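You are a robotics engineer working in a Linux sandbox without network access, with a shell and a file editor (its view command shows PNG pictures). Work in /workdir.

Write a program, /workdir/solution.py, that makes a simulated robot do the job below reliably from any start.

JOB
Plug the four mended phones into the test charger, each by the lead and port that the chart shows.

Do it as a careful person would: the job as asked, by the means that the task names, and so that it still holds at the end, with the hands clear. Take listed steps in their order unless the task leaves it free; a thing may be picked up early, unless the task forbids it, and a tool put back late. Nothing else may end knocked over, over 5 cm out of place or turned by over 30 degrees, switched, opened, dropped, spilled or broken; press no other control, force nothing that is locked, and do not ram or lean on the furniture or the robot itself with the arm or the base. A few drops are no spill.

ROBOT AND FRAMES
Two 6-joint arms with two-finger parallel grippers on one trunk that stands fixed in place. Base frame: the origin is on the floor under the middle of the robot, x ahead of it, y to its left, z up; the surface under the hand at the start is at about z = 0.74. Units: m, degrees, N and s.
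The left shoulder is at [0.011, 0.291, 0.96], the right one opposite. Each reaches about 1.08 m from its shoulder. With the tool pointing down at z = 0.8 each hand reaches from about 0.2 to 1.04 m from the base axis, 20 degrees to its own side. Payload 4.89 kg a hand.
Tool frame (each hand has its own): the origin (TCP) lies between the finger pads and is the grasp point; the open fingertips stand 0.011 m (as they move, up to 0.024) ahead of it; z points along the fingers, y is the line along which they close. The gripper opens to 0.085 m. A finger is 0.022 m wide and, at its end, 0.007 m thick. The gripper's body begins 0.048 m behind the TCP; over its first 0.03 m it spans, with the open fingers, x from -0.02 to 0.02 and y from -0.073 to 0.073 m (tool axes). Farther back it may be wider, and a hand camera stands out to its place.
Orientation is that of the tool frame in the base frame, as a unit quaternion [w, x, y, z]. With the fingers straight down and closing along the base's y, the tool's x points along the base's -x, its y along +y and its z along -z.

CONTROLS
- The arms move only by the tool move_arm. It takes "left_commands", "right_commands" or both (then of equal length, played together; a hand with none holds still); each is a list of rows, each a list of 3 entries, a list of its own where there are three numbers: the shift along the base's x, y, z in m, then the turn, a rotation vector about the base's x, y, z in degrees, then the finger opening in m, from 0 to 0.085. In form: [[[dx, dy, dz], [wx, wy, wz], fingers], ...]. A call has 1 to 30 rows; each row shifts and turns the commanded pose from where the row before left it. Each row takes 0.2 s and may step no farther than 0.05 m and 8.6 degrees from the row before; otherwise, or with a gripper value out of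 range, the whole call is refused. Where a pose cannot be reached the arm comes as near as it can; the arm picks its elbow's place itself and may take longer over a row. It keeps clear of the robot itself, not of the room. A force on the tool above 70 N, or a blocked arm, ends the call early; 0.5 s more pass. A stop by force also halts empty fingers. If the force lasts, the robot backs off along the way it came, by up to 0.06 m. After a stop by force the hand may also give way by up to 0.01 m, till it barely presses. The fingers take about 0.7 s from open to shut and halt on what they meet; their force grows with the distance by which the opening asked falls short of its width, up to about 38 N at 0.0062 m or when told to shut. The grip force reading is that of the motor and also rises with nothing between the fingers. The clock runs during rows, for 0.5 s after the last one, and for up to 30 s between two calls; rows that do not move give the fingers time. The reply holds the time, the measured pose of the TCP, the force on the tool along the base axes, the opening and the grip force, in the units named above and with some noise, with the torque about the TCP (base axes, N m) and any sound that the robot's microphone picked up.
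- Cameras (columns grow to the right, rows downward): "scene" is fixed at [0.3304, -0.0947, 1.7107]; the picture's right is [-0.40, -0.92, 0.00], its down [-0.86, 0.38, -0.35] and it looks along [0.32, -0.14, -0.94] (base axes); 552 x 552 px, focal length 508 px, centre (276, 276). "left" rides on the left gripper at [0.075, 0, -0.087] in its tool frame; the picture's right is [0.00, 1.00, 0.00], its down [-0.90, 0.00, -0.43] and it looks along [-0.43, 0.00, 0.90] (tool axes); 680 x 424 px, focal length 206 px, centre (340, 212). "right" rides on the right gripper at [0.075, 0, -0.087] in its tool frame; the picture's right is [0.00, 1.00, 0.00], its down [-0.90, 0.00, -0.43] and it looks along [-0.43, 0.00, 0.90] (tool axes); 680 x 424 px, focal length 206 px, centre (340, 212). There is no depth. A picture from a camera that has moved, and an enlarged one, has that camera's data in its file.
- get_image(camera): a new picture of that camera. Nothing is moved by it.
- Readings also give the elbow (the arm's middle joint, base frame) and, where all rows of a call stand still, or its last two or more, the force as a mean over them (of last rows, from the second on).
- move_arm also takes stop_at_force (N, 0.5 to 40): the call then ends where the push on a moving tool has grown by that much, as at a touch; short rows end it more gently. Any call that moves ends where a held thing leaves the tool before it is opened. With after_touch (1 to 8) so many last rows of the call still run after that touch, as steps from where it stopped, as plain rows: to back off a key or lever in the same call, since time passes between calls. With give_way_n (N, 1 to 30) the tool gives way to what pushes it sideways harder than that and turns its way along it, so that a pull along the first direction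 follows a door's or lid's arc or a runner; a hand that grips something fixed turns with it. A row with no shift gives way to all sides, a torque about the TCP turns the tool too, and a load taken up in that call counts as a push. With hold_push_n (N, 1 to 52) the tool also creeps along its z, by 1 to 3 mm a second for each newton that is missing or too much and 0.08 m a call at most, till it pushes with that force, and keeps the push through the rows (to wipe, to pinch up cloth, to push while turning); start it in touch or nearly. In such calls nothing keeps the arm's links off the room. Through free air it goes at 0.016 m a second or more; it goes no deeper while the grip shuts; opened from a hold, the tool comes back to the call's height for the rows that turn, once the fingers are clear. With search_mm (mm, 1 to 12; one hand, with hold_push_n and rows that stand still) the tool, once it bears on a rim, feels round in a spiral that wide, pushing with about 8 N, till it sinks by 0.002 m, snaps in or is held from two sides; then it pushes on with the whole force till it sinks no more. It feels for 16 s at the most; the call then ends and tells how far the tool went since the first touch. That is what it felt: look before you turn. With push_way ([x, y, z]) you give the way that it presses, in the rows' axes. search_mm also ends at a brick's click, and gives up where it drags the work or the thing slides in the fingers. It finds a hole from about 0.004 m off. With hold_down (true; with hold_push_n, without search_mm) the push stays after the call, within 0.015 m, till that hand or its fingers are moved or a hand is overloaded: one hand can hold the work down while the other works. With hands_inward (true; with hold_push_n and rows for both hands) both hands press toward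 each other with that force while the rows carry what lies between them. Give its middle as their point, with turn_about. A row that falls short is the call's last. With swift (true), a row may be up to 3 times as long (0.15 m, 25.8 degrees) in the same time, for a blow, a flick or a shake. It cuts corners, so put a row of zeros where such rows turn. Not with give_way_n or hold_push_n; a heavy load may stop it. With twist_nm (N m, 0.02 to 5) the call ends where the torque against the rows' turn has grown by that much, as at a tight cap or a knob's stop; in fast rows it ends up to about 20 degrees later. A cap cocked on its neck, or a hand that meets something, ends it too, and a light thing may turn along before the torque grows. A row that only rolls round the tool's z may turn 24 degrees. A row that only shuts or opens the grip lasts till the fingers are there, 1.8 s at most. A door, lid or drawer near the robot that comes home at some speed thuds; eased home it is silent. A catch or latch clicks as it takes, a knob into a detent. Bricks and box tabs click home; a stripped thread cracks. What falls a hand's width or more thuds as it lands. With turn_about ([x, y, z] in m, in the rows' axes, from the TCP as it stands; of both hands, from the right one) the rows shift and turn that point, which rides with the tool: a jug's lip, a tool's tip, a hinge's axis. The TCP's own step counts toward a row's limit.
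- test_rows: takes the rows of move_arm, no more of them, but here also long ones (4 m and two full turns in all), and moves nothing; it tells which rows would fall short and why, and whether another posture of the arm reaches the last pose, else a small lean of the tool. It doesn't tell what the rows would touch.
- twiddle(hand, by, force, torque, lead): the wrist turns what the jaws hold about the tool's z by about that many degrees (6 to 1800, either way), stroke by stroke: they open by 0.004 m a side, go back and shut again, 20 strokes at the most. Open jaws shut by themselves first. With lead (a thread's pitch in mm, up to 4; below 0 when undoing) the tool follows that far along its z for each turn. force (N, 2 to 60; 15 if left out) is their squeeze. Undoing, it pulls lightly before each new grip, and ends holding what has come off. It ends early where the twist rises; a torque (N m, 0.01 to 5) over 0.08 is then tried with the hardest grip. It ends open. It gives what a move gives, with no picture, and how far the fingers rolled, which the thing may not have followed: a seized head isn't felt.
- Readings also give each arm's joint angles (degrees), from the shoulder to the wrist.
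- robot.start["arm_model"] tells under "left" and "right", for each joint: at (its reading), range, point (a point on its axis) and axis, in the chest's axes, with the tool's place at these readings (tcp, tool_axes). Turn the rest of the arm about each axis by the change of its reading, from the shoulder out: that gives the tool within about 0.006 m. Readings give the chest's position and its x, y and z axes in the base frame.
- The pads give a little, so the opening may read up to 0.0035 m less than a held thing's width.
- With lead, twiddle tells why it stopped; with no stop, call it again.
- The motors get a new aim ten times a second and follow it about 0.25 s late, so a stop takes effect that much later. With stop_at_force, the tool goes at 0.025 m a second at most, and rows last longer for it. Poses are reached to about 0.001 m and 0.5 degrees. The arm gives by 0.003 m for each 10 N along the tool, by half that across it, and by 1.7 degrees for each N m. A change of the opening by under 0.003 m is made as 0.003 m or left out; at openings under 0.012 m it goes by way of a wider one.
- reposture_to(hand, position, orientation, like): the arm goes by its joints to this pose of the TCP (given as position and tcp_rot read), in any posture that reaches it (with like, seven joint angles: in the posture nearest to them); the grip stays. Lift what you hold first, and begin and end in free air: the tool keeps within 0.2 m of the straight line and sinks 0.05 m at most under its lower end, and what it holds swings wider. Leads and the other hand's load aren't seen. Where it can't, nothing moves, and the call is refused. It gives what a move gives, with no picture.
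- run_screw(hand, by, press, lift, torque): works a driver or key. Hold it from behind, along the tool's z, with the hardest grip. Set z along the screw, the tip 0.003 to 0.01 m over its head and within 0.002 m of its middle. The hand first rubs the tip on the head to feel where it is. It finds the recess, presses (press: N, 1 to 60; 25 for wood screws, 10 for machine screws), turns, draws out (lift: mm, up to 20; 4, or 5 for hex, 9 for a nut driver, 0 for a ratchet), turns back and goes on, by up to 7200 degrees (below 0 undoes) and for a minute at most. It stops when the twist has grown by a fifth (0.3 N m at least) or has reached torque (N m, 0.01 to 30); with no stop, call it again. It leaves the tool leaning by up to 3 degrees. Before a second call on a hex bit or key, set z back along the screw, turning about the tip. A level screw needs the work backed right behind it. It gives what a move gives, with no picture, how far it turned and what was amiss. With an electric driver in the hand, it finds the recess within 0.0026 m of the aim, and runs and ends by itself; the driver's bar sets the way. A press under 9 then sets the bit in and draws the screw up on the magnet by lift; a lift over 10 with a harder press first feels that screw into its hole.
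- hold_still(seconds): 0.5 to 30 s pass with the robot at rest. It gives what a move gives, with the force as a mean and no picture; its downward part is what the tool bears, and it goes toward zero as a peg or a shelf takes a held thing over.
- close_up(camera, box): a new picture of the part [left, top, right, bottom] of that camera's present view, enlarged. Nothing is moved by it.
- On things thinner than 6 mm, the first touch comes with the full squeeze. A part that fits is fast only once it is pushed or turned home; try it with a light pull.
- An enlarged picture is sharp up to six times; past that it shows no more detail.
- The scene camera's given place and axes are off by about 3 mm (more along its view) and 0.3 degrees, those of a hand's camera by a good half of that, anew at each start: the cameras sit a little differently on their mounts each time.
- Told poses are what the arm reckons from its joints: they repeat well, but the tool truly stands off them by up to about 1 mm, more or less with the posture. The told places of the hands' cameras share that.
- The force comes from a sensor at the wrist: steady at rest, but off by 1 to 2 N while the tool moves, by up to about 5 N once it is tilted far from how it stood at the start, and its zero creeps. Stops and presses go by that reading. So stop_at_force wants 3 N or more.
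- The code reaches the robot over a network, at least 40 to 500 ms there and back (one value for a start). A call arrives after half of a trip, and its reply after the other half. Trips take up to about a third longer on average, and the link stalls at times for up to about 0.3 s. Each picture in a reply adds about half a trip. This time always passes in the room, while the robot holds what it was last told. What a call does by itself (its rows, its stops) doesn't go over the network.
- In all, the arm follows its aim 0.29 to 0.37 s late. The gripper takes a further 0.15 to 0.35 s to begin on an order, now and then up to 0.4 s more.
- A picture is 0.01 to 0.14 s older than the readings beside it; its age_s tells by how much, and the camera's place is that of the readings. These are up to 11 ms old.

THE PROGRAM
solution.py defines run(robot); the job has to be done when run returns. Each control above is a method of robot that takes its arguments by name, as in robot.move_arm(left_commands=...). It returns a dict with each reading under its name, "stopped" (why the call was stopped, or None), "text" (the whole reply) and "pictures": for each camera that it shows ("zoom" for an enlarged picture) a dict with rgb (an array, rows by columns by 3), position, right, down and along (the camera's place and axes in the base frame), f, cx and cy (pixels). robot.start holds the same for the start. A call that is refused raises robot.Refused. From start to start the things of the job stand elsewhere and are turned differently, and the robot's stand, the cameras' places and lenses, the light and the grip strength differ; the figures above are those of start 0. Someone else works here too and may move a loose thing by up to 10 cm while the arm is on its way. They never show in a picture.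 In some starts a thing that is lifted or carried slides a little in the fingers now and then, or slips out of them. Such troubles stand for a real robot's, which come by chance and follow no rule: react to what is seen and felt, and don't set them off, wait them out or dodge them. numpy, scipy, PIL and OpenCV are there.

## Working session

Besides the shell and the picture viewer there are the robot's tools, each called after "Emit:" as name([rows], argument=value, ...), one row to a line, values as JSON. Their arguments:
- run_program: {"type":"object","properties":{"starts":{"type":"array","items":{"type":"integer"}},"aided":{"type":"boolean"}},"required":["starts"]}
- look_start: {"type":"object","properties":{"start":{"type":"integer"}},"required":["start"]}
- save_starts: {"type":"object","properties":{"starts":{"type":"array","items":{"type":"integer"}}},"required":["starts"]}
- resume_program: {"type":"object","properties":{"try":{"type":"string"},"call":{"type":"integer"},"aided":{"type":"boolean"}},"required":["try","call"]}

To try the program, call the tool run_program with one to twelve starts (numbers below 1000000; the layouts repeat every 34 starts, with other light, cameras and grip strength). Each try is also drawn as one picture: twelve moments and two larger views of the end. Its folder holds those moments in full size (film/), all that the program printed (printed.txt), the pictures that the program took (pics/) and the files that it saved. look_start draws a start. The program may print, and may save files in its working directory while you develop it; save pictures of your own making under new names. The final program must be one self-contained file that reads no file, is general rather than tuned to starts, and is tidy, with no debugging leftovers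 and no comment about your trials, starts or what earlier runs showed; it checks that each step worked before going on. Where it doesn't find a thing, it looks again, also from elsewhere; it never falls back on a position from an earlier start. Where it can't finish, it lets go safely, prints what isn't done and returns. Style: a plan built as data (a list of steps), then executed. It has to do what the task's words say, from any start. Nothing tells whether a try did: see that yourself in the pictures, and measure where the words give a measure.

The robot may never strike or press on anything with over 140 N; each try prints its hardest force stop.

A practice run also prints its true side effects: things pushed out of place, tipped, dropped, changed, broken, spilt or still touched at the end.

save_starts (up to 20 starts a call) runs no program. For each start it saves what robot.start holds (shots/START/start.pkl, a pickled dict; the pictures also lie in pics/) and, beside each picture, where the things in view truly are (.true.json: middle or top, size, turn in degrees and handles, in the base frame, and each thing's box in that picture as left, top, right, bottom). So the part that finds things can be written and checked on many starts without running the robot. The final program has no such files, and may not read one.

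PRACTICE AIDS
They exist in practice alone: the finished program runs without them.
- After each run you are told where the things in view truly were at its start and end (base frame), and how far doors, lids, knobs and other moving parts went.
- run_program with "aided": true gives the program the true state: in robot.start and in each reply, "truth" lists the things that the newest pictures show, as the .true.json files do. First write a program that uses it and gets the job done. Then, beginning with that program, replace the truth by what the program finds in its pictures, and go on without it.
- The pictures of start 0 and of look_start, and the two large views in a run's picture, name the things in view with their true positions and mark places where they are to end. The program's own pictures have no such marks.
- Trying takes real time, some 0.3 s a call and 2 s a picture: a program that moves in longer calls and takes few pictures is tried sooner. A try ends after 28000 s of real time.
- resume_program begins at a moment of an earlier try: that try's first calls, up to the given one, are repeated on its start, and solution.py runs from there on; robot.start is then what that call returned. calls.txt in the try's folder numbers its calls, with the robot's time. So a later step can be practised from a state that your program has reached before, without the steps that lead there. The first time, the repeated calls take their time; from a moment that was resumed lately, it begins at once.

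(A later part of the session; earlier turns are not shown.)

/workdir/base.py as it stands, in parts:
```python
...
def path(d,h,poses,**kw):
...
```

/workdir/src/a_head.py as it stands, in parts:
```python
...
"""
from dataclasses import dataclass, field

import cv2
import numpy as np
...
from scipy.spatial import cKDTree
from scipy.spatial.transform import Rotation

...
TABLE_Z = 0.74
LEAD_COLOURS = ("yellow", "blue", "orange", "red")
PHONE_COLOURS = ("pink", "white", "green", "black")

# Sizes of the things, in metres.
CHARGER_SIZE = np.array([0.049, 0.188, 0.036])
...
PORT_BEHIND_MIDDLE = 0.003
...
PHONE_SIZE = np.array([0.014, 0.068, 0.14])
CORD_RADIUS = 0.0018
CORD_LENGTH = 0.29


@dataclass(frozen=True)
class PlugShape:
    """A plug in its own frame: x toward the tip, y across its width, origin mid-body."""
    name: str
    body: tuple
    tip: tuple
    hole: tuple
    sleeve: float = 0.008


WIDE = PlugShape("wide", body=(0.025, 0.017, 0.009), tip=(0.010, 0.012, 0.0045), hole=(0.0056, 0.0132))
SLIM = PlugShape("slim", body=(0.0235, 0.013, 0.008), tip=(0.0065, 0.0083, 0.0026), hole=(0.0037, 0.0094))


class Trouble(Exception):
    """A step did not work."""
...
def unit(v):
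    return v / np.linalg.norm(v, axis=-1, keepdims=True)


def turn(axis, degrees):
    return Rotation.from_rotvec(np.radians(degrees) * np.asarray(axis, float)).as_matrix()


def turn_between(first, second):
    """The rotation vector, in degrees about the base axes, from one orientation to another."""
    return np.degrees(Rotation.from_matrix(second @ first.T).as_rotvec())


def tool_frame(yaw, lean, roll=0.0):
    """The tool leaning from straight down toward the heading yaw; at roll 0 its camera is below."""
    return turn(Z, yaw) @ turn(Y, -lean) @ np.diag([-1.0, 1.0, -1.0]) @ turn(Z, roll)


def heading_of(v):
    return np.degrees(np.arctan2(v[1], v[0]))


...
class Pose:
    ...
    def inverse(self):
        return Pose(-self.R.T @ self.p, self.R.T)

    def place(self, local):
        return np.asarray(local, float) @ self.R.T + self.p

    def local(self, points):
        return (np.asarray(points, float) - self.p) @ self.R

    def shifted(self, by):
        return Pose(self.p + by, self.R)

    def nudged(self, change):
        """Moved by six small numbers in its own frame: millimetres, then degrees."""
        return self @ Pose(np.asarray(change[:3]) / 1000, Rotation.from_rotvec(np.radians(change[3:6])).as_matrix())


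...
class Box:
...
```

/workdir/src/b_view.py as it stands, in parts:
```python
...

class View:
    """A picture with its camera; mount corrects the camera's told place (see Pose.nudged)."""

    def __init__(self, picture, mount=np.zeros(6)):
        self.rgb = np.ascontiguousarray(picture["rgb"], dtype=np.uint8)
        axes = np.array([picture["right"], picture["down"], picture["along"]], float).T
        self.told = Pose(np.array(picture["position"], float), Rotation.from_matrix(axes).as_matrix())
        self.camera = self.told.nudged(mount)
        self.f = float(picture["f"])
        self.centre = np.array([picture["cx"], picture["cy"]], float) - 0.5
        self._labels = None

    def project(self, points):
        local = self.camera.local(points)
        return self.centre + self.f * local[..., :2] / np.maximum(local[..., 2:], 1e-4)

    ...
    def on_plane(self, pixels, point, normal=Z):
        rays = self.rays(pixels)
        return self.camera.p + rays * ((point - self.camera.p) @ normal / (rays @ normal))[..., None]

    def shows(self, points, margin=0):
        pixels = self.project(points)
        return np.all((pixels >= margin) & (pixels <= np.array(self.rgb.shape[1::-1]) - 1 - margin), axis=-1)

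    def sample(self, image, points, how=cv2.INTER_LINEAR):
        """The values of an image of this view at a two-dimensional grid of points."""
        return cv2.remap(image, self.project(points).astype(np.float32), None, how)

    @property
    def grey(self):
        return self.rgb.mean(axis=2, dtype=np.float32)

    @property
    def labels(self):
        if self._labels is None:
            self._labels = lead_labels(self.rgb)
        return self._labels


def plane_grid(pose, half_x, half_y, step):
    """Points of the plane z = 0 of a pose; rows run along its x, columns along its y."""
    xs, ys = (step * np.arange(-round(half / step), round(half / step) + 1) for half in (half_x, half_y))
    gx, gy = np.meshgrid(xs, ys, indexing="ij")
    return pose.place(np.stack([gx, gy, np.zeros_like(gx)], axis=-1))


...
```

View /workdir/tmp/a.png

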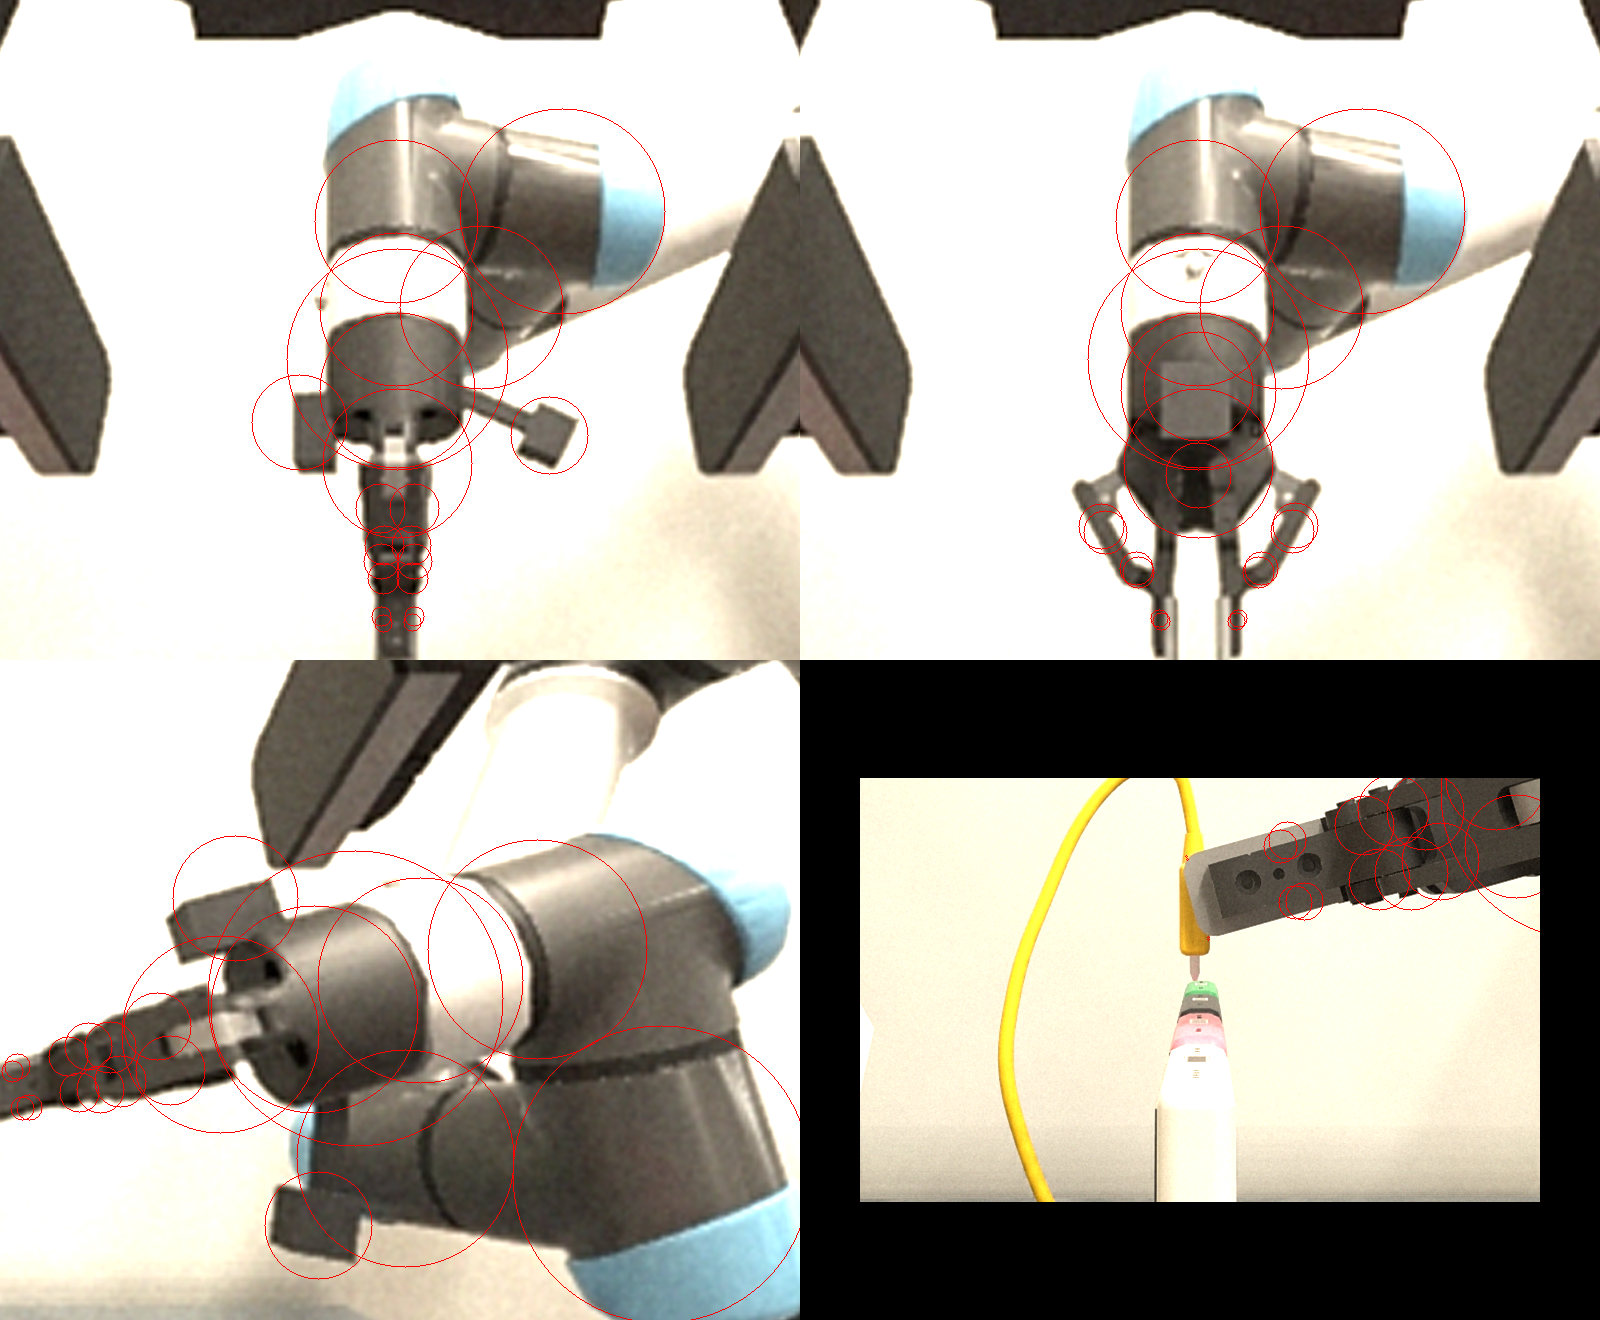

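```bash
cd /workdir; python - <<'EOF'
s=open('src/a_head.py').read()
s=s.replace('''LEAD_COLOURS = ("yellow", "blue", "orange", "red")
PHONE_COLOURS = ("pink", "white", "green", "black")
''','''
# Least and greatest hue, in degrees, and least saturation of each lead.
LEAD_COLOURS = {"yellow": (36, 68, 0.45), "blue": (205, 238, 0.42), "orange": (13, 36, 0.58), "red": (-6, 13, 0.46)}
# Red, green and blue of each phone, as shares of the white one's.
PHONE_COLOURS = {"white": (1, 1, 1), "pink": (0.95, 0.55, 0.68), "green": (0.25, 0.62, 0.4), "black": (0.2, 0.2, 0.2)}
''')
s=s.replace("from dataclasses import dataclass, field\n","from dataclasses import dataclass, field\nfrom itertools import permutations, product\n")
open('src/a_head.py','w').write(s)
s=open('src/b_view.py').read()
s=s.replace('''class View:
    """A picture with its camera; mount corrects the camera's told place (see Pose.nudged)."""

    def __init__(self, picture, mount=np.zeros(6)):
        self.rgb = np.ascontiguousarray(picture["rgb"], dtype=np.uint8)
''','''@dataclass
class Calibration:
    """Corrections of a camera: of its told place (see Pose.nudged) and of its colour cast."""
    mount: np.ndarray = field(default_factory=lambda: np.zeros(6))
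    gains: np.ndarray = field(default_factory=lambda: np.ones(3))


class View:
    """A picture with its camera; blinds are boxes that hide what lies behind them."""

    def __init__(self, picture, calibration, blinds=()):
        self.rgb = (picture["rgb"] * calibration.gains).astype(np.float32)
        self.blinds = list(blinds)
''').replace("self.told.nudged(mount)","self.told.nudged(calibration.mount)")
s=s[:s.index("    @property\n    def grey")]+'''    def pixel_size(self, points):
        return self.camera.local(points)[..., 2] / self.f

    @cached_property
    def grey(self):
        return self.rgb.mean(axis=2)

    @cached_property
    def masks(self):
        """For each lead, the pixels of its colour."""
        hue, saturation, value = cv2.split(cv2.cvtColor(cv2.GaussianBlur(self.rgb, (0, 0), 0.7), cv2.COLOR_RGB2HSV))
        vivid = saturation * value > 16
        return {colour: vivid & ((hue - low) % 360 < high - low) & (saturation > least)
                for colour, (low, high, least) in LEAD_COLOURS.items()}

    def other_leads(self, colour):
        return np.any([mask for name, mask in self.masks.items() if name != colour], axis=0)


def disc(radius):
    return cv2.getStructuringElement(cv2.MORPH_ELLIPSE, (2 * round(radius) + 1,) * 2)


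'''+s[s.index("def plane_grid"):]
open('src/b_view.py','w').write(s)
s=open('src/a_head.py').read()
s=s.replace("from itertools import","from functools import cached_property\nfrom itertools import")
open('src/a_head.py','w').write(s)
EOF
cat > src/d_leads.py <<'EOF'
# ---------------------------------------------------------------- leads and plugs

@dataclass
class Plug:
    """A plug as seen; misfit is the share of its outline that the pictures contradict."""
    shape: PlugShape
    pose: Pose
    misfit: float

    @property
    def tip(self):
        return self.pose.place([self.shape.body[0] / 2 + self.shape.tip[0], 0, 0])


def covered_parts(view, colour, pixel_size):
    """The pixels where other leads cross over this one."""
    closed = cv2.morphologyEx(view.masks[colour].astype(np.uint8), cv2.MORPH_CLOSE, disc(0.005 / pixel_size))
    return (closed > 0) & view.other_leads(colour)


def thickness_map(view, colour, pixel_size):
    """For each pixel, how many pixels it lies inside the lead's outline."""
    whole = view.masks[colour] | covered_parts(view, colour, pixel_size)
    whole = cv2.morphologyEx(whole.astype(np.uint8), cv2.MORPH_CLOSE, disc(1))
    return cv2.distanceTransform(whole, cv2.DIST_L2, cv2.DIST_MASK_PRECISE)


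def lead_points(views, colour, focus):
    """Points along a lead's middle, each with the radius of the ball that fits there in all views."""
    maps = [thickness_map(view, colour, view.pixel_size(focus)) for view in views]
    heights = np.arange(TABLE_Z, TABLE_Z + 0.25, 0.0015)
    found = []
    for view, thickness in zip(views, maps):
        ridge = (thickness >= ndimage.maximum_filter(thickness, 3) - 0.5) & (thickness > 1)
        pixels = np.argwhere(ridge)[:, ::-1]
        pixels = pixels[::1 + len(pixels) // 1500]
        if len(pixels) == 0:
            return np.zeros((0, 3)), np.zeros(0)
        rays = view.rays(pixels)
        along = view.camera.p + rays[:, None] * ((heights - view.camera.p[2]) / rays[:, 2:])[..., None]
        radii = np.array([other.sample(inside, along) * other.pixel_size(along) for other, inside in zip(views, maps)])
        best = np.argmax(radii.min(axis=0) + 0.1 * radii.mean(axis=0), axis=1)
        index = np.arange(len(pixels))
        found.append(np.column_stack([along[index, best], radii.min(axis=0)[index, best]]))
    found = np.vstack(found)
    found = found[found[:, 3] > 0.0009]
    return found[:, :3], found[:, 3]


def thick_spots(points, radii):
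    """The middles of the places where a lead is thick enough to be a plug, the thickest first."""
    spots = []
    for index in np.argsort(-radii):
        if radii[index] < 0.003:
            break
        if all(np.linalg.norm(points[index] - spot) > 0.016 for spot in spots):
            near = (np.linalg.norm(points - points[index], axis=1) < 0.012) & (radii > 0.8 * radii[index])
            spots.append(points[near].mean(axis=0))
    return spots


def ray_gaps(origin, rays, half, rounding):
    """By how much rays miss a rounded box, all in the box's frame; negative where they hit it."""
    core = np.asarray(half) - rounding
    gaps = [(np.abs(origin[j] * rays[:, k] - origin[k] * rays[:, j]) - core[j] * np.abs(rays[:, k])
             - core[k] * np.abs(rays[:, j])) / (np.hypot(rays[:, j], rays[:, k]) + 1e-9)
            for j, k in ((1, 2), (2, 0), (0, 1))]
    return np.max(gaps, axis=0) - rounding


def outline_gaps(shape, pose, view, rays):
    """By how much a view's rays miss the coloured part of a plug: its body and its sleeve."""
    origin, rays = pose.local(view.camera.p), rays @ pose.R
    body = ray_gaps(origin, rays, np.divide(shape.body, 2), 0.0015)
    sleeve = ray_gaps(origin + shape.body[0] / 2 * X, rays, (shape.sleeve + 0.001, 0.0025, 0.0025), 0.0024)
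    return np.minimum(body, sleeve)


def plug_pixels(view, colour, shape, pose):
    """The unhidden rays of a view about a plug, and how far each shows the lead's colour."""
    size = view.pixel_size(pose.p)
    stride = max(1, int(0.0004 / size))
    offsets = stride * np.arange(-round(0.026 / size / stride), round(0.026 / size / stride) + 1)
    pixels = np.stack(np.meshgrid(offsets, offsets), axis=-1).reshape(-1, 2) + view.project(pose.p).round().astype(int)
    pixels = pixels[np.all((pixels >= 0) & (pixels < view.rgb.shape[1::-1]), axis=1)]
    columns, rows = pixels.T
    rays = view.rays(pixels)
    seen = ~cv2.dilate(view.other_leads(colour).astype(np.uint8), disc(1)).astype(bool)[rows, columns]
    blinds = list(view.blinds)
    if pose.local(view.camera.p)[0] > shape.body[0] / 2:
        blinds.append(Box(pose.shifted(pose.R[:, 0] * (shape.body[0] + shape.tip[0]) / 2), np.array(shape.tip)))
    for box in blinds:
        seen &= ray_gaps(box.pose.local(view.camera.p), rays @ box.pose.R, box.size / 2, 0) > 0.0005
    share = cv2.GaussianBlur(view.masks[colour].astype(np.float32), (0, 0), 0.7 * stride)
    return rays[seen], share[rows, columns][seen]


def outline_misfit(views, colour, shape, pose):
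    """The share of a plug's outline that each view contradicts; nan where it is hidden."""
    shares = []
    for view in views:
        rays, share = plug_pixels(view, colour, shape, pose)
        gaps = outline_gaps(shape, pose, view, rays)
        inside, near = gaps < 0, gaps < 0.0025
        shares.append(np.sum((inside != (share > 0.5)) & near) / inside.sum() if inside.sum() > 40 else np.nan)
    return np.array(shares)


def fit_plug(views, colour, shape, pose, bands=(0.005, 0.002, 0.001)):
    """Move a plug from a guessed pose till its outline agrees with all views."""
    for band in bands:
        samples = []
        for view in views:
            rays, share = plug_pixels(view, colour, shape, pose)
            near = np.flatnonzero(np.abs(outline_gaps(shape, pose, view, rays)) < band + view.pixel_size(pose.p))
            near = near[::1 + len(near) // 1200]
            samples.append((view, rays[near], share[near], max(band / 6, 0.5 * view.pixel_size(pose.p))))

        def misses(change):
            moved = pose.nudged(change)
            return np.concatenate([change / [4, 4, 4, 15, 15, 15], *(
                expit(-outline_gaps(shape, moved, view, rays) / soft) - share for view, rays, share, soft in samples)])

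        pose = pose.nudged(least_squares(misses, np.zeros(6), x_scale=[1, 1, 1, 5, 5, 5], max_nfev=15, ftol=1e-4).x)
    misfits = outline_misfit(views, colour, shape, pose)
    return Plug(shape, pose, float(np.nanmean(misfits)) if np.isfinite(misfits).sum() >= 2 else 1.0)


def plug_at(views, colour, points, spot):
    """The plug, of either kind, that best explains a thick spot of a lead."""
    distance = np.linalg.norm(points - spot, axis=1)
    axis = np.linalg.svd(points[distance < 0.022] - spot, full_matrices=False)[2][0]
    behind = (points[(distance > 0.014) & (distance < 0.03)] - spot) @ axis
    axis = -axis if np.sum(np.sign(behind)) > 0 else axis
    across = unit(np.cross(Z + 0.01 * X, axis))
    best = []
    for shape in (WIDE, SLIM):
        rough = [fit_plug(views, colour, shape, Pose(spot, np.column_stack(
            [way * axis, way * across, np.cross(axis, across)]) @ turn(X, roll)), bands=(0.005,))
            for way, roll in ((1, 0), (1, 60), (1, -60), (-1, 0))]
        rough.sort(key=lambda plug: plug.misfit)
        best += [fit_plug(views, colour, shape, plug.pose, bands=(0.002, 0.001)) for plug in rough[:2]]
    return min(best, key=lambda plug: plug.misfit)


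EOF
sed -i 's/^from scipy.spatial.transform import Rotation/from scipy.spatial.transform import Rotation\nfrom scipy.special import expit/' src/a_head.py
cat >> src/c_fixture.py <<'EOF'
def colour_gains(view, charger):
    """The gains that make the table in front of the charger grey."""
    grid = plane_grid(Pose(charger.place([-0.14, 0, -CHARGER_SIZE[2]]), charger.R), 0.1, 0.2, 0.005)
    table = np.median(view.sample(view.rgb, grid)[view.shows(grid)], axis=0)
    return table.mean() / table


def name_colours(samples):
    """Give each of four sampled colours the name of another phone."""
    shares = np.array(samples) / np.max(np.min(samples, axis=1))

    def misses(names):
        return np.linalg.norm(shares - [PHONE_COLOURS[name] for name in names], axis=1)

    names = min(permutations(PHONE_COLOURS), key=lambda names: np.sum(misses(names) ** 2))
    return names if misses(names).max() < 0.35 else None


def phone_colours(view, charger, sockets):
    """The colours of the phones under these sockets, from the strip over their labels."""
    faces = [Pose(socket - charger.R @ [PHONE_SIZE[0] / 2, 0, 0.014], charger.R @ turn(Y, 90)) for socket in sockets]
    return name_colours([np.median(view.sample(view.rgb, plane_grid(face, 0.006, 0.024, 0.002)), axis=(0, 1))
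                         for face in faces])


def chart_bar(view, colour, charger):
    """The end pixels, port's end first, of the long straight bar of this colour behind the phones."""
    count, labels = cv2.connectedComponents(view.masks[colour].astype(np.uint8))
    best = None
    for label in range(1, count):
        pixels = np.argwhere(labels == label)[:, ::-1].astype(float)
        if len(pixels) < 100:
            continue
        middle = pixels.mean(axis=0)
        _, spread, axes = np.linalg.svd(pixels - middle, full_matrices=False)
        along = (pixels - middle) @ axes[0]
        ends = middle + np.outer([along.min(), along.max()], axes[0])
        places = charger.local(view.on_plane(ends, charger.place([0.25, 0, 0]), charger.R[:, 0]))
        length = abs(places[0, 1] - places[1, 1])
        if spread[0] > 8 * spread[1] and length > 0.1 and places[:, 2].min() > 0 and (best is None or length > best[0]):
            best = length, ends[np.argsort(-places[:, 1])], places[:, 2].mean()
    return best and best[1:]


def read_chart(view, charger):
    """The chart's lines as (port, lead, phone); its ports are numbered from the top down."""
    bars = {colour: chart_bar(view, colour, charger) for colour in LEAD_COLOURS}
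    if not all(bars.values()):
        return None
    leads = sorted(bars, key=lambda colour: -bars[colour][1])
    icons = []
    for lead in leads:
        start, end = bars[lead][0]
        middle = end + 0.05 * (end - start)
        icons.append(np.median(cv2.getRectSubPix(view.rgb, (5, 5), tuple(middle)), axis=(0, 1)))
    phones = name_colours(icons)
    return phones and list(zip(range(1, 5), leads, phones))


EOF
cat > dev.py <<'EOF'
import glob,pickle,sys,time,os,json
sys.path.insert(0,"/workdir")
src=''.join(open(f).read() for f in sorted(glob.glob('/workdir/src/*.py')))
open('/workdir/tmp/all_src.py','w').write(src)
exec(compile(src,'/workdir/tmp/all_src.py','exec'))
np.set_printoptions(precision=4, suppress=True, linewidth=170)
def LV(run,n,cal=None): return View(pickle.load(open(f'/workdir/runs/{run}/{n}.pkl','rb'))[0],cal or Calibration())
def paint(v):
    im=np.clip(v.rgb,0,255).astype(np.uint8)[:,:,::-1]//2
    for c,col in zip(LEAD_COLOURS,((0,255,255),(255,128,0),(0,140,255),(0,0,255))): im[v.masks[c]]=col
    return np.ascontiguousarray(im)
EOF
cat > tmp/t4.py <<'EOF'
exec(open('/workdir/dev.py').read())
M=pickle.load(open('tmp/mounts.pkl','rb')); ims=[]; CAL={}
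for run in sorted(M):
    C=pickle.load(open(f'runs/{run}/C.pkl','rb')); ch=Pose(C,np.eye(3))
    g=colour_gains(LV(run,'over'),ch); cal=Calibration(M[run],g); CAL[run]=cal
    socks=C+[[0.078,y,0.11] for y in (0.123,0.041,-0.041,-0.123)]
    print(run,g.round(2),read_chart(LV(run,'chart',cal),ch),phone_colours(LV(run,'cal0',cal),ch,socks))
    ims.append(paint(LV(run,'over2',cal)))
pickle.dump({k:(c.mount,c.gains) for k,c in CAL.items()},open('tmp/cals.pkl','wb'))
cv2.imwrite('tmp/a.png',np.vstack([np.hstack(ims[i:i+3]) for i in range(0,12,3)]))
EOF
python tmp/t4.py
```

```text
008_start1 [1.   0.99 1.  ] None ('white', 'pink', 'black', 'green')
008_start10 [0.96 1.   1.05] None ('white', 'pink', 'black', 'green')
008_start12 [1.01 0.99 1.01] None ('white', 'pink', 'black', 'green')
008_start15 [0.99 1.01 1.  ] None ('white', 'pink', 'black', 'green')
008_start20 [0.94 1.   1.07] [(1, 'yellow', 'pink'), (2, 'blue', 'white'), (3, 'orange', 'green'), (4, 'red', 'black')] ('white', 'pink', 'black', 'green')
008_start21 [1.01 0.99 1.  ] None ('white', 'pink', 'black', 'green')
008_start24 [0.99 0.97 1.04] [(1, 'yellow', 'pink'), (2, 'blue', 'white'), (3, 'orange', 'green'), (4, 'red', 'black')] ('white', 'pink', 'black', 'green')
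008_start28 [1.08 0.98 0.95] [(1, 'yellow', 'pink'), (2, 'blue', 'white'), (3, 'orange', 'green'), (4, 'red', 'black')] ('white', 'pink', 'black', 'green')
008_start3 [0.98 1.   1.01] [(1, 'yellow', 'pink'), (2, 'blue', 'white'), (3, 'orange', 'green'), (4, 'red', 'black')] ('white', 'pink', 'black', 'green')
008_start31 [1.   0.99 1.01] None ('white', 'pink', 'black', 'green')
008_start32 [1.01 0.99 1.01] None ('white', 'pink', 'black', 'green')
008_start5 [0.97 1.   1.03] [(1, 'yellow', 'pink'), (2, 'blue', 'white'), (3, 'orange', 'green'), (4, 'red', 'black')] ('white', 'pink', 'black', 'green')
```

View /workdir/tmp/a.png

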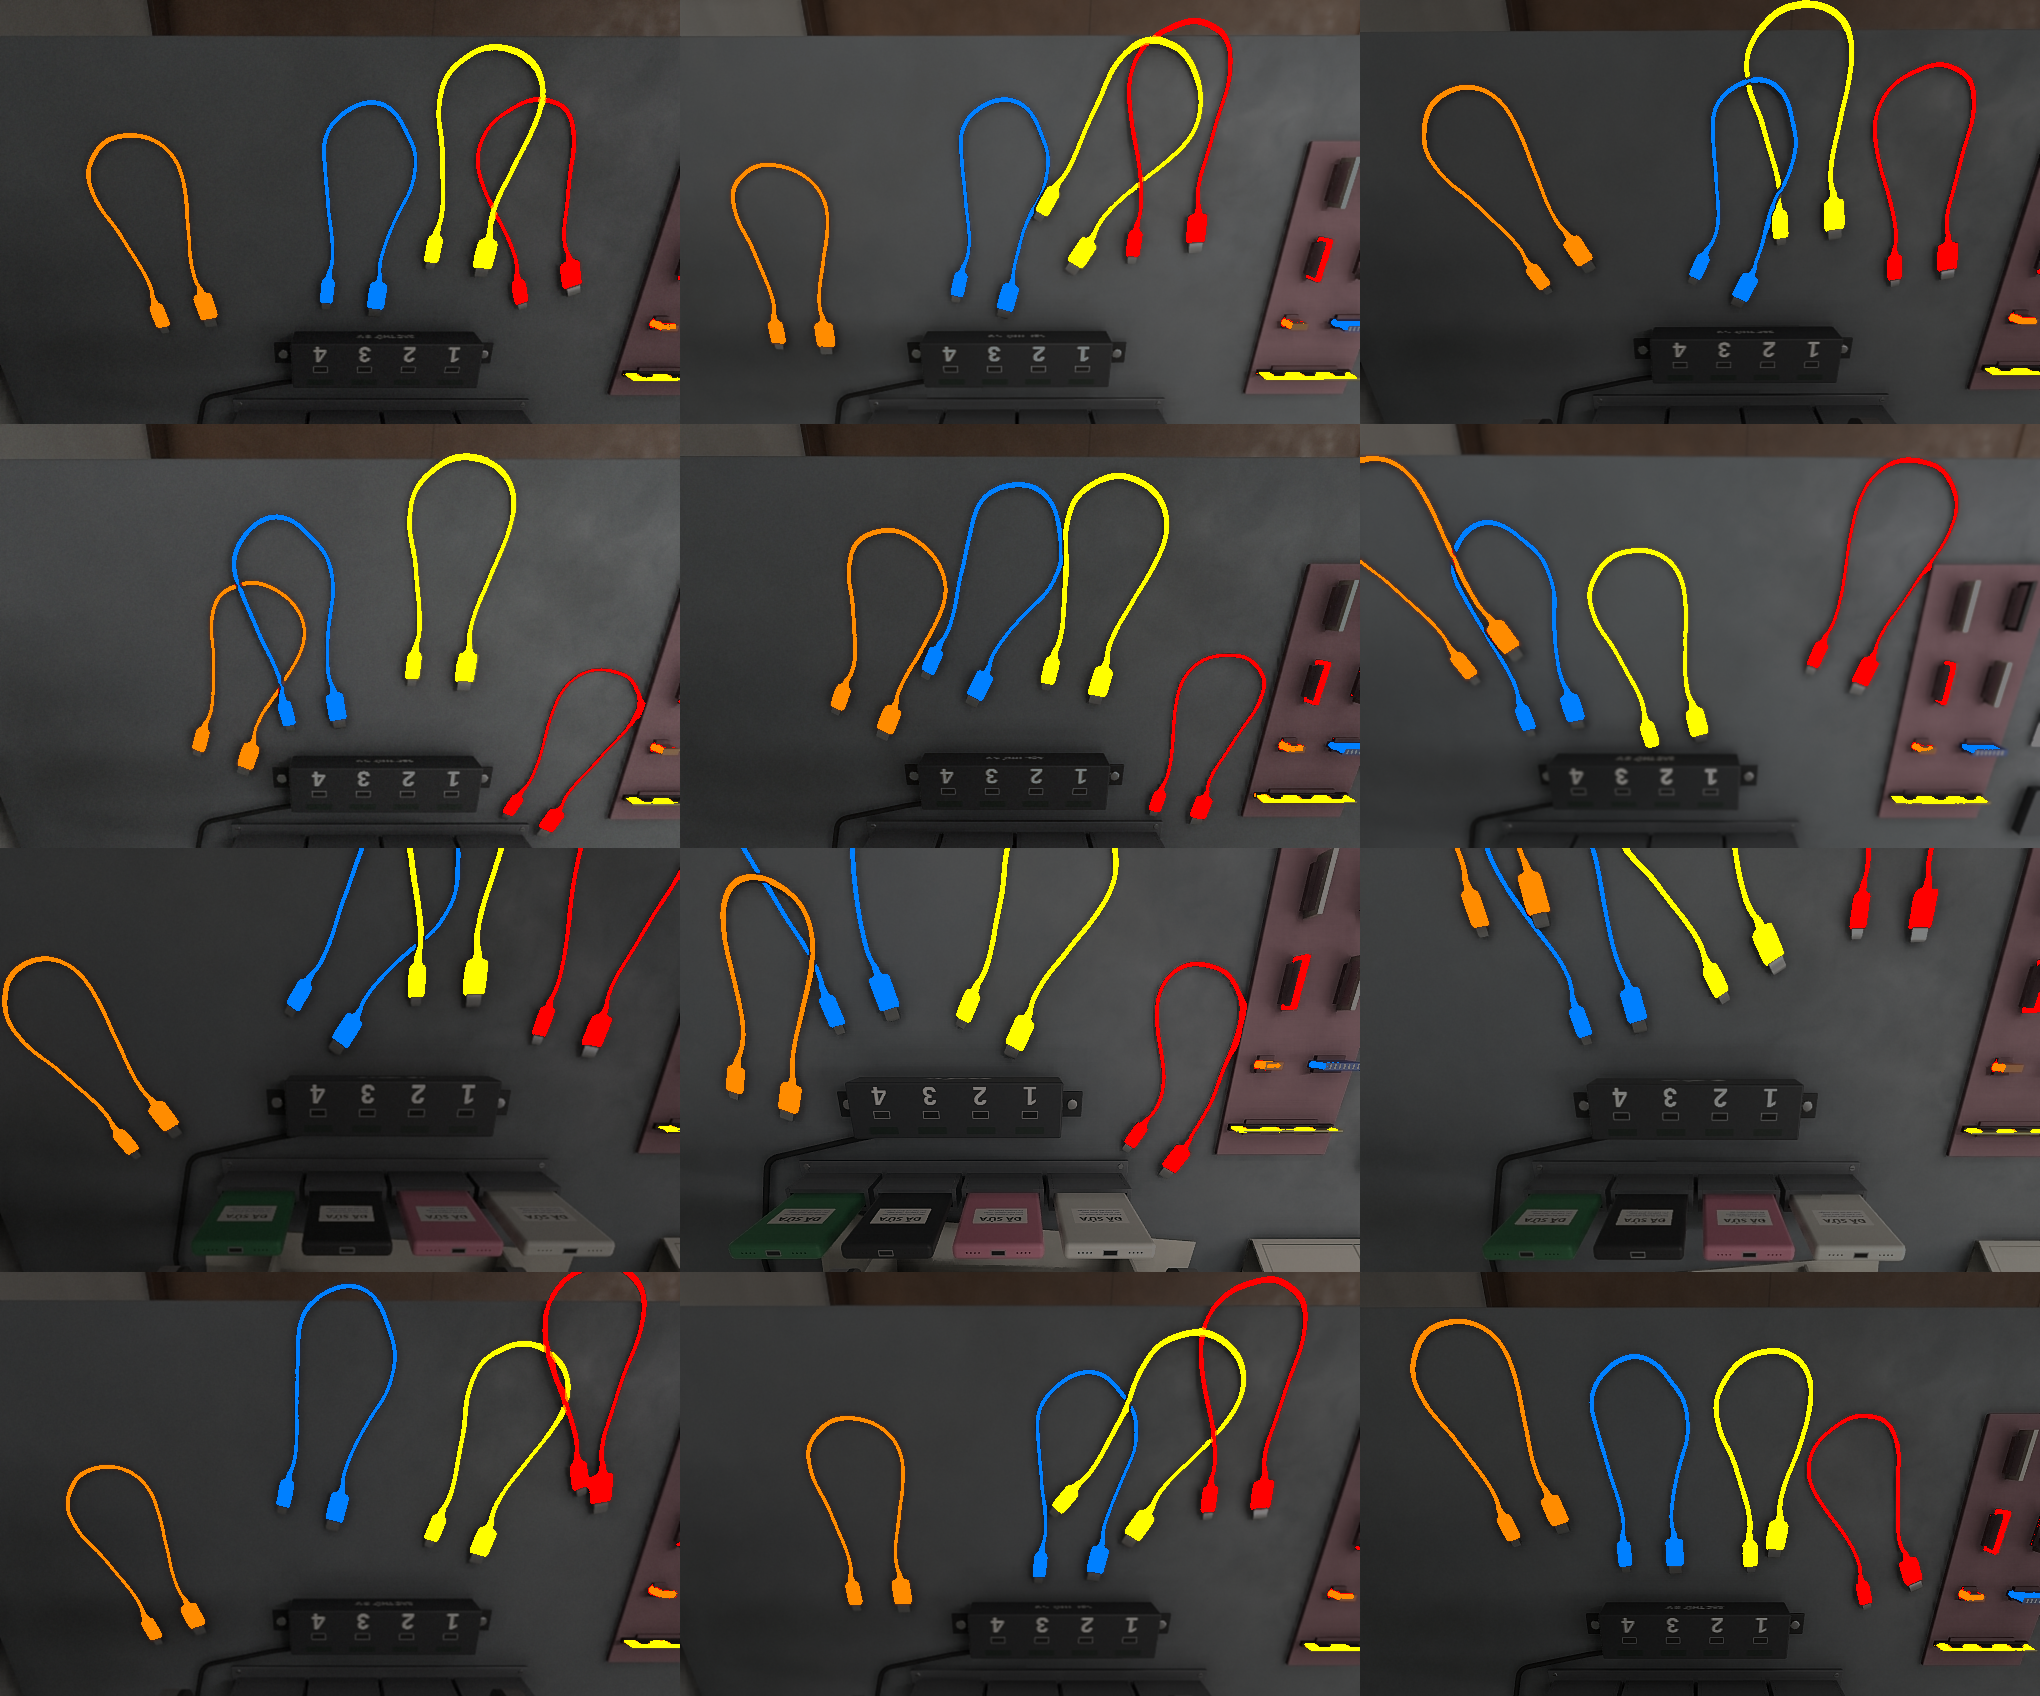

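```bash
cd /workdir; cat > src/e_arm.py <<'EOF'
# ---------------------------------------------------------------- arms

class ArmModel:
    """The kinematics of one arm, from its description in the first readings."""
    JOINTS = [0, 1, 3, 4, 5, 6]
    ELBOW_UP = np.array([0.0, 30, 90, 160, 90, 0])

    def __init__(self, start, side):
        model = start["arm_model"][side]
        chest = Pose(np.array(start["chest position"]), np.array(start["chest axes"]).T)
        self.rest = np.array(model["at"])[self.JOINTS]
        self.limits = np.array(model["range"])[self.JOINTS]
        self.points = chest.place(np.array(model["point"])[self.JOINTS])
        self.axes = unit(np.array(model["axis"])[self.JOINTS] @ chest.R.T)
        self.tool = chest @ Pose(np.array(model["tcp"]), Rotation.from_matrix(np.array(model["tool_axes"]).T).as_matrix())

    def forward(self, joints):
        """The tool's pose, and a point and the direction of each joint's axis."""
        link, points, axes = Pose(np.zeros(3), np.eye(3)), [], []
        turns = Rotation.from_rotvec(self.axes * np.radians(joints - self.rest)[:, None]).as_matrix()
        for point, axis, rotation in zip(self.points, self.axes, turns):
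            points.append(link.place(point))
            axes.append(link.R @ axis)
            link = link @ Pose(point - rotation @ point, rotation)
        return link @ self.tool, np.array(points), np.array(axes)

    def solve(self, goal):
        """The joint angles for a pose, or None; the last one may lie beyond its limit."""
        joints = self.ELBOW_UP.copy()
        for _ in range(50):
            tool, points, axes = self.forward(joints)
            miss = np.r_[goal.p - tool.p, 0.3 * np.cross(tool.R[:, 2], goal.R[:, 2])]
            if np.linalg.norm(miss) < 2e-4:
                joints[5] += turn_between(tool.R, goal.R) @ tool.R[:, 2]
                joints[5] = (joints[5] + 180) % 360 - 180
                within = (joints > self.limits[:, 0] + 3) & (joints < self.limits[:, 1] - 3)
                return joints if within[:5].all() else None
            across = np.eye(3) - np.outer(tool.R[:, 2], tool.R[:, 2])
            jacobian = np.vstack([np.cross(axes, tool.p - points).T, 0.3 * across @ axes.T])[:, :5]
            change = np.linalg.solve(jacobian.T @ jacobian + 1e-5 * np.eye(5), jacobian.T @ miss)
            joints[:5] += np.degrees(change * min(1, 0.35 / np.abs(change).max()))
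        return None

    def nearest_roll(self, goal):
        """The pose rolled about the tool's z, if need be, into the last joint's range; and its joints."""
        joints = self.solve(goal)
        if joints is None:
            return None, None
        roll = np.clip(joints[5], *(self.limits[5] + [1.5, -1.5])) - joints[5]
        return Pose(goal.p, goal.R @ turn(Z, roll)), joints + roll * np.eye(6)[5]


def finger_boxes(tool, opening):
    """The two fingers, the one toward the tool's y first."""
    return [Box(tool.shifted(tool.R @ [0, side * (opening / 2 + 0.005), FINGER_REACH - 0.025]),
                np.array([FINGER_WIDTH, 0.01, 0.05])) for side in (1, -1)]


class Arm:
    """One arm with its gripper and its camera."""

    def __init__(self, robot, side):
        self.robot, self.side = robot, side
        self.model = ArmModel(robot.start, side)
        self.reading = robot.start
        self.opening = min(self.width, 0.085)
        self.calibration = Calibration()
        self.lens = View(robot.start["pictures"][side], self.calibration)
        self.camera = self.pose.inverse() @ self.lens.told

    @property
    def pose(self):
        w, *xyz = self.reading[f"{self.side}_tcp_rot"]
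        return Pose(np.array(self.reading[f"{self.side}_position"]), Rotation.from_quat([*xyz, w]).as_matrix())

    @property
    def width(self):
        return self.reading[f"{self.side}_width"]

    @property
    def joints(self):
        return np.array(self.reading[f"{self.side}_joint angles"])[ArmModel.JOINTS]

    def heard(self, sound):
        return sound in str(self.reading.get("heard"))

    def play(self, steps, **options):
        """Run (shift, turn) steps; tell whether something stopped them."""
        rows = [[np.asarray(shift, float).tolist(), np.asarray(rotation, float).tolist(), float(self.opening)]
                for shift, rotation in steps]
        for first in range(0, len(rows), 30):
            try:
                self.reading = self.robot.move_arm(**{f"{self.side}_commands": rows[first:first + 30]}, **options)
            except self.robot.Refused as refusal:
                raise Trouble(f"a move was refused: {refusal}") from None
            if self.reading.get("heard") or self.reading["stopped"]: note("  arm", self.reading.get("heard"), str(self.reading["stopped"])[:110])  #dbg
            if self.reading["stopped"]:
                return True
        return False

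    def orientations_to(self, goal, count):
        """Orientations on the way to a pose; large turns go the way that the joints allow."""
        start = self.pose.R
        whole = turn_between(start, goal.R)
        if np.linalg.norm(whole) < 30:
            count = max(count, int(np.linalg.norm(whole) / 7) + 1)
            return [Rotation.from_rotvec(np.radians(whole) * k / count).as_matrix() @ start for k in range(1, count + 1)]
        _, end = self.model.nearest_roll(goal)
        if end is None:
            raise Trouble("a pose is out of reach")
        while True:
            way = [self.model.forward(joints)[0].R for joints in np.linspace(self.joints, end, count + 1)[1:-1]] + [goal.R]
            if max(np.linalg.norm(turn_between(*pair)) for pair in zip([start, *way], way)) < 8:
                return way
            count += 2

    def move(self, goal, speed=0.2, opening=None, guard=None):
        """Go straight to a pose; with a guard, stop where the force grows by that much."""
        if opening is not None:
            self.opening = opening
        start = self.pose
        way = self.orientations_to(goal, int(np.linalg.norm(goal.p - start.p) / (speed * ROW_TIME)) + 1)
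        steps = [((goal.p - start.p) / len(way), turn_between(*pair)) for pair in zip([start.R, *way], way)]
        stopped = self.play(steps + [STILL], **({"stop_at_force": guard} if guard else {}))
        if stopped or np.linalg.norm(goal.p - self.pose.p) > 0.008:
            note("  short", goal.p, self.pose.p, self.joints)  #dbg
            raise Trouble(f"the {self.side} hand was held up on its way")

    def shift(self, by, **options):
        self.move(self.pose.shifted(np.asarray(by, float)), **options)

    def settle(self, goal, speed=0.08):
        """Go to a pose and correct what is left, as nearly as the arm can."""
        self.move(goal, speed)
        for _ in range(4):
            if np.linalg.norm((goal.p - self.pose.p) * [1, 1, 0.4]) < 0.0005:
                break
            self.play([(0.8 * (goal.p - self.pose.p), np.zeros(3))])

    def feel(self, by, force, speed):
        """Creep along a line till the force grows by so much; tell whether it did."""
        count = int(np.linalg.norm(by) / (speed * ROW_TIME)) + 1
        return self.play([(np.asarray(by) / count, np.zeros(3))] * count, stop_at_force=force)

    def grip(self, opening):
        self.opening = opening
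        self.play([STILL] * 3)

    def aim_camera(self, place, orientation, **options):
        """Bring the camera to a place, with the tool in this orientation."""
        self.move(Pose(place - orientation @ self.camera.p, orientation), **options)

    def picture(self):
        return View(self.robot.get_image(camera=self.side)["pictures"][self.side], self.calibration)

    def close_up(self, target, half_height):
        """An enlarged picture that shows so much to either side of a point, or a little more."""
        self.lens.camera = self.pose @ self.camera
        size = np.array(self.lens.rgb.shape[1::-1])
        half = size * np.clip(half_height / self.lens.pixel_size(target) / size[1], 1 / 12, 1 / 2)
        middle = np.clip(self.lens.project(target), half, size - half)
        box = np.round([*(middle - half), *(middle + half)]).astype(int).tolist()
        picture = self.robot.close_up(camera=self.side, box=box)["pictures"]["zoom"]
        return View(picture, self.calibration, finger_boxes(self.pose, self.width))


EOF
python - <<'EOF'
s=open('/workdir/src/a_head.py').read()
s=s.replace('''CORD_LENGTH = 0.29
''','''CORD_LENGTH = 0.29
FINGER_WIDTH = 0.022
FINGER_REACH = 0.024

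ROW_TIME = 0.2
STILL = (np.zeros(3), np.zeros(3))
''')
s=s.replace('''    hole: tuple
    sleeve''','''    hole: tuple
    leans: tuple
    sleeve''').replace('''    """A plug in its own frame: x toward the tip, y across its width, origin mid-body."""''','''    """A plug in its own frame: x toward the tip, y across its width, origin mid-body.

    leans are the angles between the tool and the plug at which it may be held, the best first.
    """''').replace("hole=(0.0056, 0.0132))","hole=(0.0056, 0.0132), leans=(60, 52, 44))").replace("hole=(0.0037, 0.0094))","hole=(0.0037, 0.0094), leans=(72, 64, 56))")
open('/workdir/src/a_head.py','w').write(s)
EOF
cat > src/f_grasp.py <<'EOF'
# ---------------------------------------------------------------- grasps

@dataclass
class Grasp:
    """Where the tool closes, from what opening, and how wide the thing between the fingers is."""
    pose: Pose
    opening: float
    width: float
    cost: float

    def backed_off(self, distance):
        return self.pose.shifted(-distance * self.pose.R[:, 2])


def hand_balls(opening):
    """Balls (x, y, z, radius) in the tool's frame that fill the hand; the fingertips' corners first."""
    half, tip = opening / 2, FINGER_WIDTH / 2
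    finger = [(x * tip, half + y, FINGER_REACH, 0) for x in (-1, 1) for y in (0, 0.007)]
    linkage = [(x * 0.008, half + y, z, radius) for x in (-1, 1)
               for y, z, radius in ((0.005, 0.012, 0.004), (0.01, -0.002, 0.005), (0.022, -0.028, 0.009),
                                    (0.04, -0.05, 0.012), (0.048, -0.068, 0.012))]
    body = [(0, 0, -z, 0.043) for z in (0.09, 0.13, 0.17, 0.22, 0.27)] + [(0.081, 0, -0.1, 0.02), (-0.05, 0, -0.108, 0.026)]
    return np.array([(x, side * y, z, radius) for x, y, z, radius in finger + linkage for side in (-1, 1)] + body)


class Workplace:
    """What the hand must keep clear of, as boxes about the charger."""

    def __init__(self, charger, phones):
        def box(low, high):
            return Box(charger.shifted(charger.R @ (np.add(low, high) / 2)), np.subtract(high, low))

        rack, _, top = charger.local(phones).mean(axis=0)
        table = -CHARGER_SIZE[2]
        self.table = charger.p[2] + table
        self.fixtures = [
            box((PORT_BEHIND_MIDDLE - 0.0305, -0.094, table), (0.0245 - PORT_BEHIND_MIDDLE, 0.094, 0)),
            box((-0.013, -0.112, table), (0.007, 0.112, table + 0.006)),
            box((rack - 0.028, -0.178, table), (rack + 0.028, 0.178, table + 0.006)),
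            box((rack - 0.012, -0.165, table), (rack + 0.012, 0.165, table + 0.05)),
            box((rack - 0.007, -0.157, table), (rack + 0.007, 0.157, top)),
        ]
        self.surroundings = [
            box((rack + 0.06, -0.6, table), (0.6, 0.8, 0.4)),
            box((-0.21, 0.255, table), (0.05, 0.6, table + 0.008)),
            box((-0.21, 0.264, table), (0.05, 0.6, table + 0.032)),
            box((-1, -1, -1), (1, -0.44, 1)),
        ]

    def clearance(self, model, tool, joints, opening):
        """The least room about the hand and the wrist; the fingertips may touch the table."""
        balls = hand_balls(opening)
        middles = np.vstack([tool.place(balls[:, :3]), model.forward(joints)[1][3:5]])
        radii = np.r_[balls[:, 3], 0.065, 0.06]
        return min(np.min(middles[8:, 2] - radii[8:]) - self.table + 0.002,
                   *(np.min(box.distance(middles) - radii) for box in self.fixtures + self.surroundings))


def in_the_way(tool, opening, points, radii):
    """How deep the closing fingers would cut into the nearest of these balls."""
    if len(points) == 0:
        return -0.01
    swept = Box(tool.shifted(tool.R[:, 2] * (FINGER_REACH - 0.03)), np.array([FINGER_WIDTH, opening + 0.015, 0.06]))
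    return float(np.max(radii - swept.distance(points)))


def lowest_fingertip(tool, opening):
    return tool.place(hand_balls(opening)[:8, :3])[:, 2].min()


def best_grasp(grasps, model, workplace, points, radii):
    """The cheapest grasp that the arm can reach and that is free of fixtures and cords."""
    for grasp in grasps:
        grasp.cost += 1000 * max(in_the_way(grasp.pose, grasp.opening, points, radii) + 0.0015, 0)
    for grasp in sorted(grasps, key=lambda grasp: grasp.cost):
        if in_the_way(grasp.pose, grasp.opening, points, radii) > 0.0005:
            continue
        grasp.pose, joints = model.nearest_roll(grasp.pose)
        if joints is None or workplace.clearance(model, grasp.pose, joints, grasp.opening) < 0.002:
            continue
        hover = grasp.backed_off(HOVER)
        joints = model.solve(hover)
        if joints is not None and workplace.clearance(model, hover, joints, grasp.opening) > 0.005:
            return grasp
    return None


def plugging_grasps(plug, table):
    """Grasps across a plug's width, from its cord's side, that leave its front free for the socket."""
    length, width, thickness = plug.shape.body
    grasps = []
    for over, skew, lean, room in product((0, 180), (0, -12, 12, -24, 24), plug.shape.leans, (0.012, 0.007)):
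        frame = plug.pose @ Pose(np.zeros(3), turn(X, over + skew))
        orientation = tool_frame(0, 90 - lean, 180)
        corner = orientation @ [FINGER_WIDTH / 2, 0, FINGER_REACH]
        lowest = orientation @ [-FINGER_WIDTH / 2, 0, FINGER_REACH]
        tool = frame @ Pose(np.array([length / 2 - 0.003 - corner[0], 0, -thickness / 2 - 0.002 - lowest[2]]), orientation)
        lift = max(table - lowest_fingertip(tool, width + room), 0) / max(frame.R[2, 2], 0.05)
        if lift < 0.0055:
            cost = (plug.shape.leans[0] - lean) / 4 + (skew / 12) ** 2 + 1000 * max(lift - 0.002, 0) + (room < 0.01)
            grasps.append(Grasp(tool.shifted(lift * frame.R[:, 2]), width + room, width, cost))
    return grasps


def pinches(place, direction, width, table, cost):
    """Grasps from above of something long that lies along this direction."""
    heading = heading_of(direction)
    grasps = []
    for way, lean in product((0, 180), (0, -20, 20)):
        orientation = tool_frame(heading + way, lean)
        tool = Pose(place - orientation[:, 2] * (FINGER_REACH - 0.005), orientation)
        tool = tool.shifted(Z * max(table - lowest_fingertip(tool, width), 0))
        grasps.append(Grasp(tool, width + 0.011, width, cost + abs(lean) / 10 + abs((heading + way + 180) % 360 - 180) / 180))
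    return grasps


def cord_grasps(plug, points, radii, table):
    """Grasps of the cord near a plug."""
    cord = points[radii < 0.0028]
    rear = plug.pose.place([-plug.shape.body[0] / 2 - plug.shape.sleeve, 0, 0])
    place, direction, grasps = rear, -plug.pose.R[:, 0], []
    for count in range(14):
        near = cord[np.linalg.norm(cord - (place + 0.008 * direction), axis=1) < 0.005]
        if len(near) < 2:
            place = place + 0.008 * direction
            continue
        direction, place = unit(direction + unit(near.mean(axis=0) - place)), near.mean(axis=0)
        if abs(direction[2]) < 0.8:
            grasps += pinches(place, direction, 2 * CORD_RADIUS, table, 0.4 * count)
    return grasps


EOF
sed -i 's/^ROW_TIME = 0.2/HOVER = 0.075\nROW_TIME = 0.2/' src/a_head.py
python - <<'EOF'
import json,glob,pickle,numpy as np
exec(open('/workdir/dev.py').read())
st=pickle.load(open('/workdir/shots/0/start.pkl','rb'))
for side in ('right','left'):
    m=ArmModel(st,side)
    for p,R in [((.62,-.14,.765),tool_frame(4,15,180)),((.78,-.124,.92),tool_frame(0,75)),((.8,.1,.96),tool_frame(-90,72)),((.86,.0,1.05),tool_frame(-75,60)),((.88,-.39,.92),tool_frame(0,72)),((.51,-.1,.82),tool_frame(0,60)),((.62,-.11,.77),tool_frame(225,18,180)),((.55,.45,1.1),tool_frame(-75,60))]:
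        t=time.time(); print(side,p,m.solve(Pose(np.array(p),R)),round(time.time()-t,3))
EOF
```

```text
right (0.62, -0.14, 0.765) [  15.3484   35.6259  112.2541  162.5906   92.9267 -169.0076] 0.001
right (0.78, -0.124, 0.92) [ 17.7059  51.1674  99.0014 224.4491 107.1088   4.7285] 0.001
right (0.8, 0.1, 0.96) None 0.01
right (0.86, 0.0, 1.05) None 0.01
right (0.88, -0.39, 0.92) [-10.2175  50.8321  96.0781 218.6329  80.3123  -3.1838] 0.001
right (0.51, -0.1, 0.82) [ 33.5226  46.8364 131.6715 233.7876 118.5945  18.3411] 0.002
right (0.62, -0.11, 0.77) [ 19.7711  43.6016  84.0246 111.2366  97.5634 -24.1167] 0.001
right (0.55, 0.45, 1.1) None 0.01
left (0.62, -0.14, 0.765) [ 38.3531  51.9215  76.348  139.4846 100.0374 138.6655] 0.001
left (0.78, -0.124, 0.92) [ 37.6355  64.9631  65.0439 201.3292 126.1213 -11.2698] 0.001
left (0.8, 0.1, 0.96) [ -3.4114  45.2468  76.5072 111.332   18.3092 100.9842] 0.002
left (0.86, 0.0, 1.05) [  6.3529  47.121   62.4877 141.8281  36.2238  52.0205] 0.001
left (0.88, -0.39, 0.92) None 0.009
left (0.51, -0.1, 0.82) [ 51.6515  51.1502 105.107  203.3457 132.7584 -32.2619] 0.001
left (0.62, -0.11, 0.77) [ 27.9788  52.1195  70.4965 117.1854  72.8161 -72.1246] 0.001
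left (0.55, 0.45, 1.1) [-43.7751   2.6458 102.0399  64.8544  40.6296 137.7194] 0.002
```

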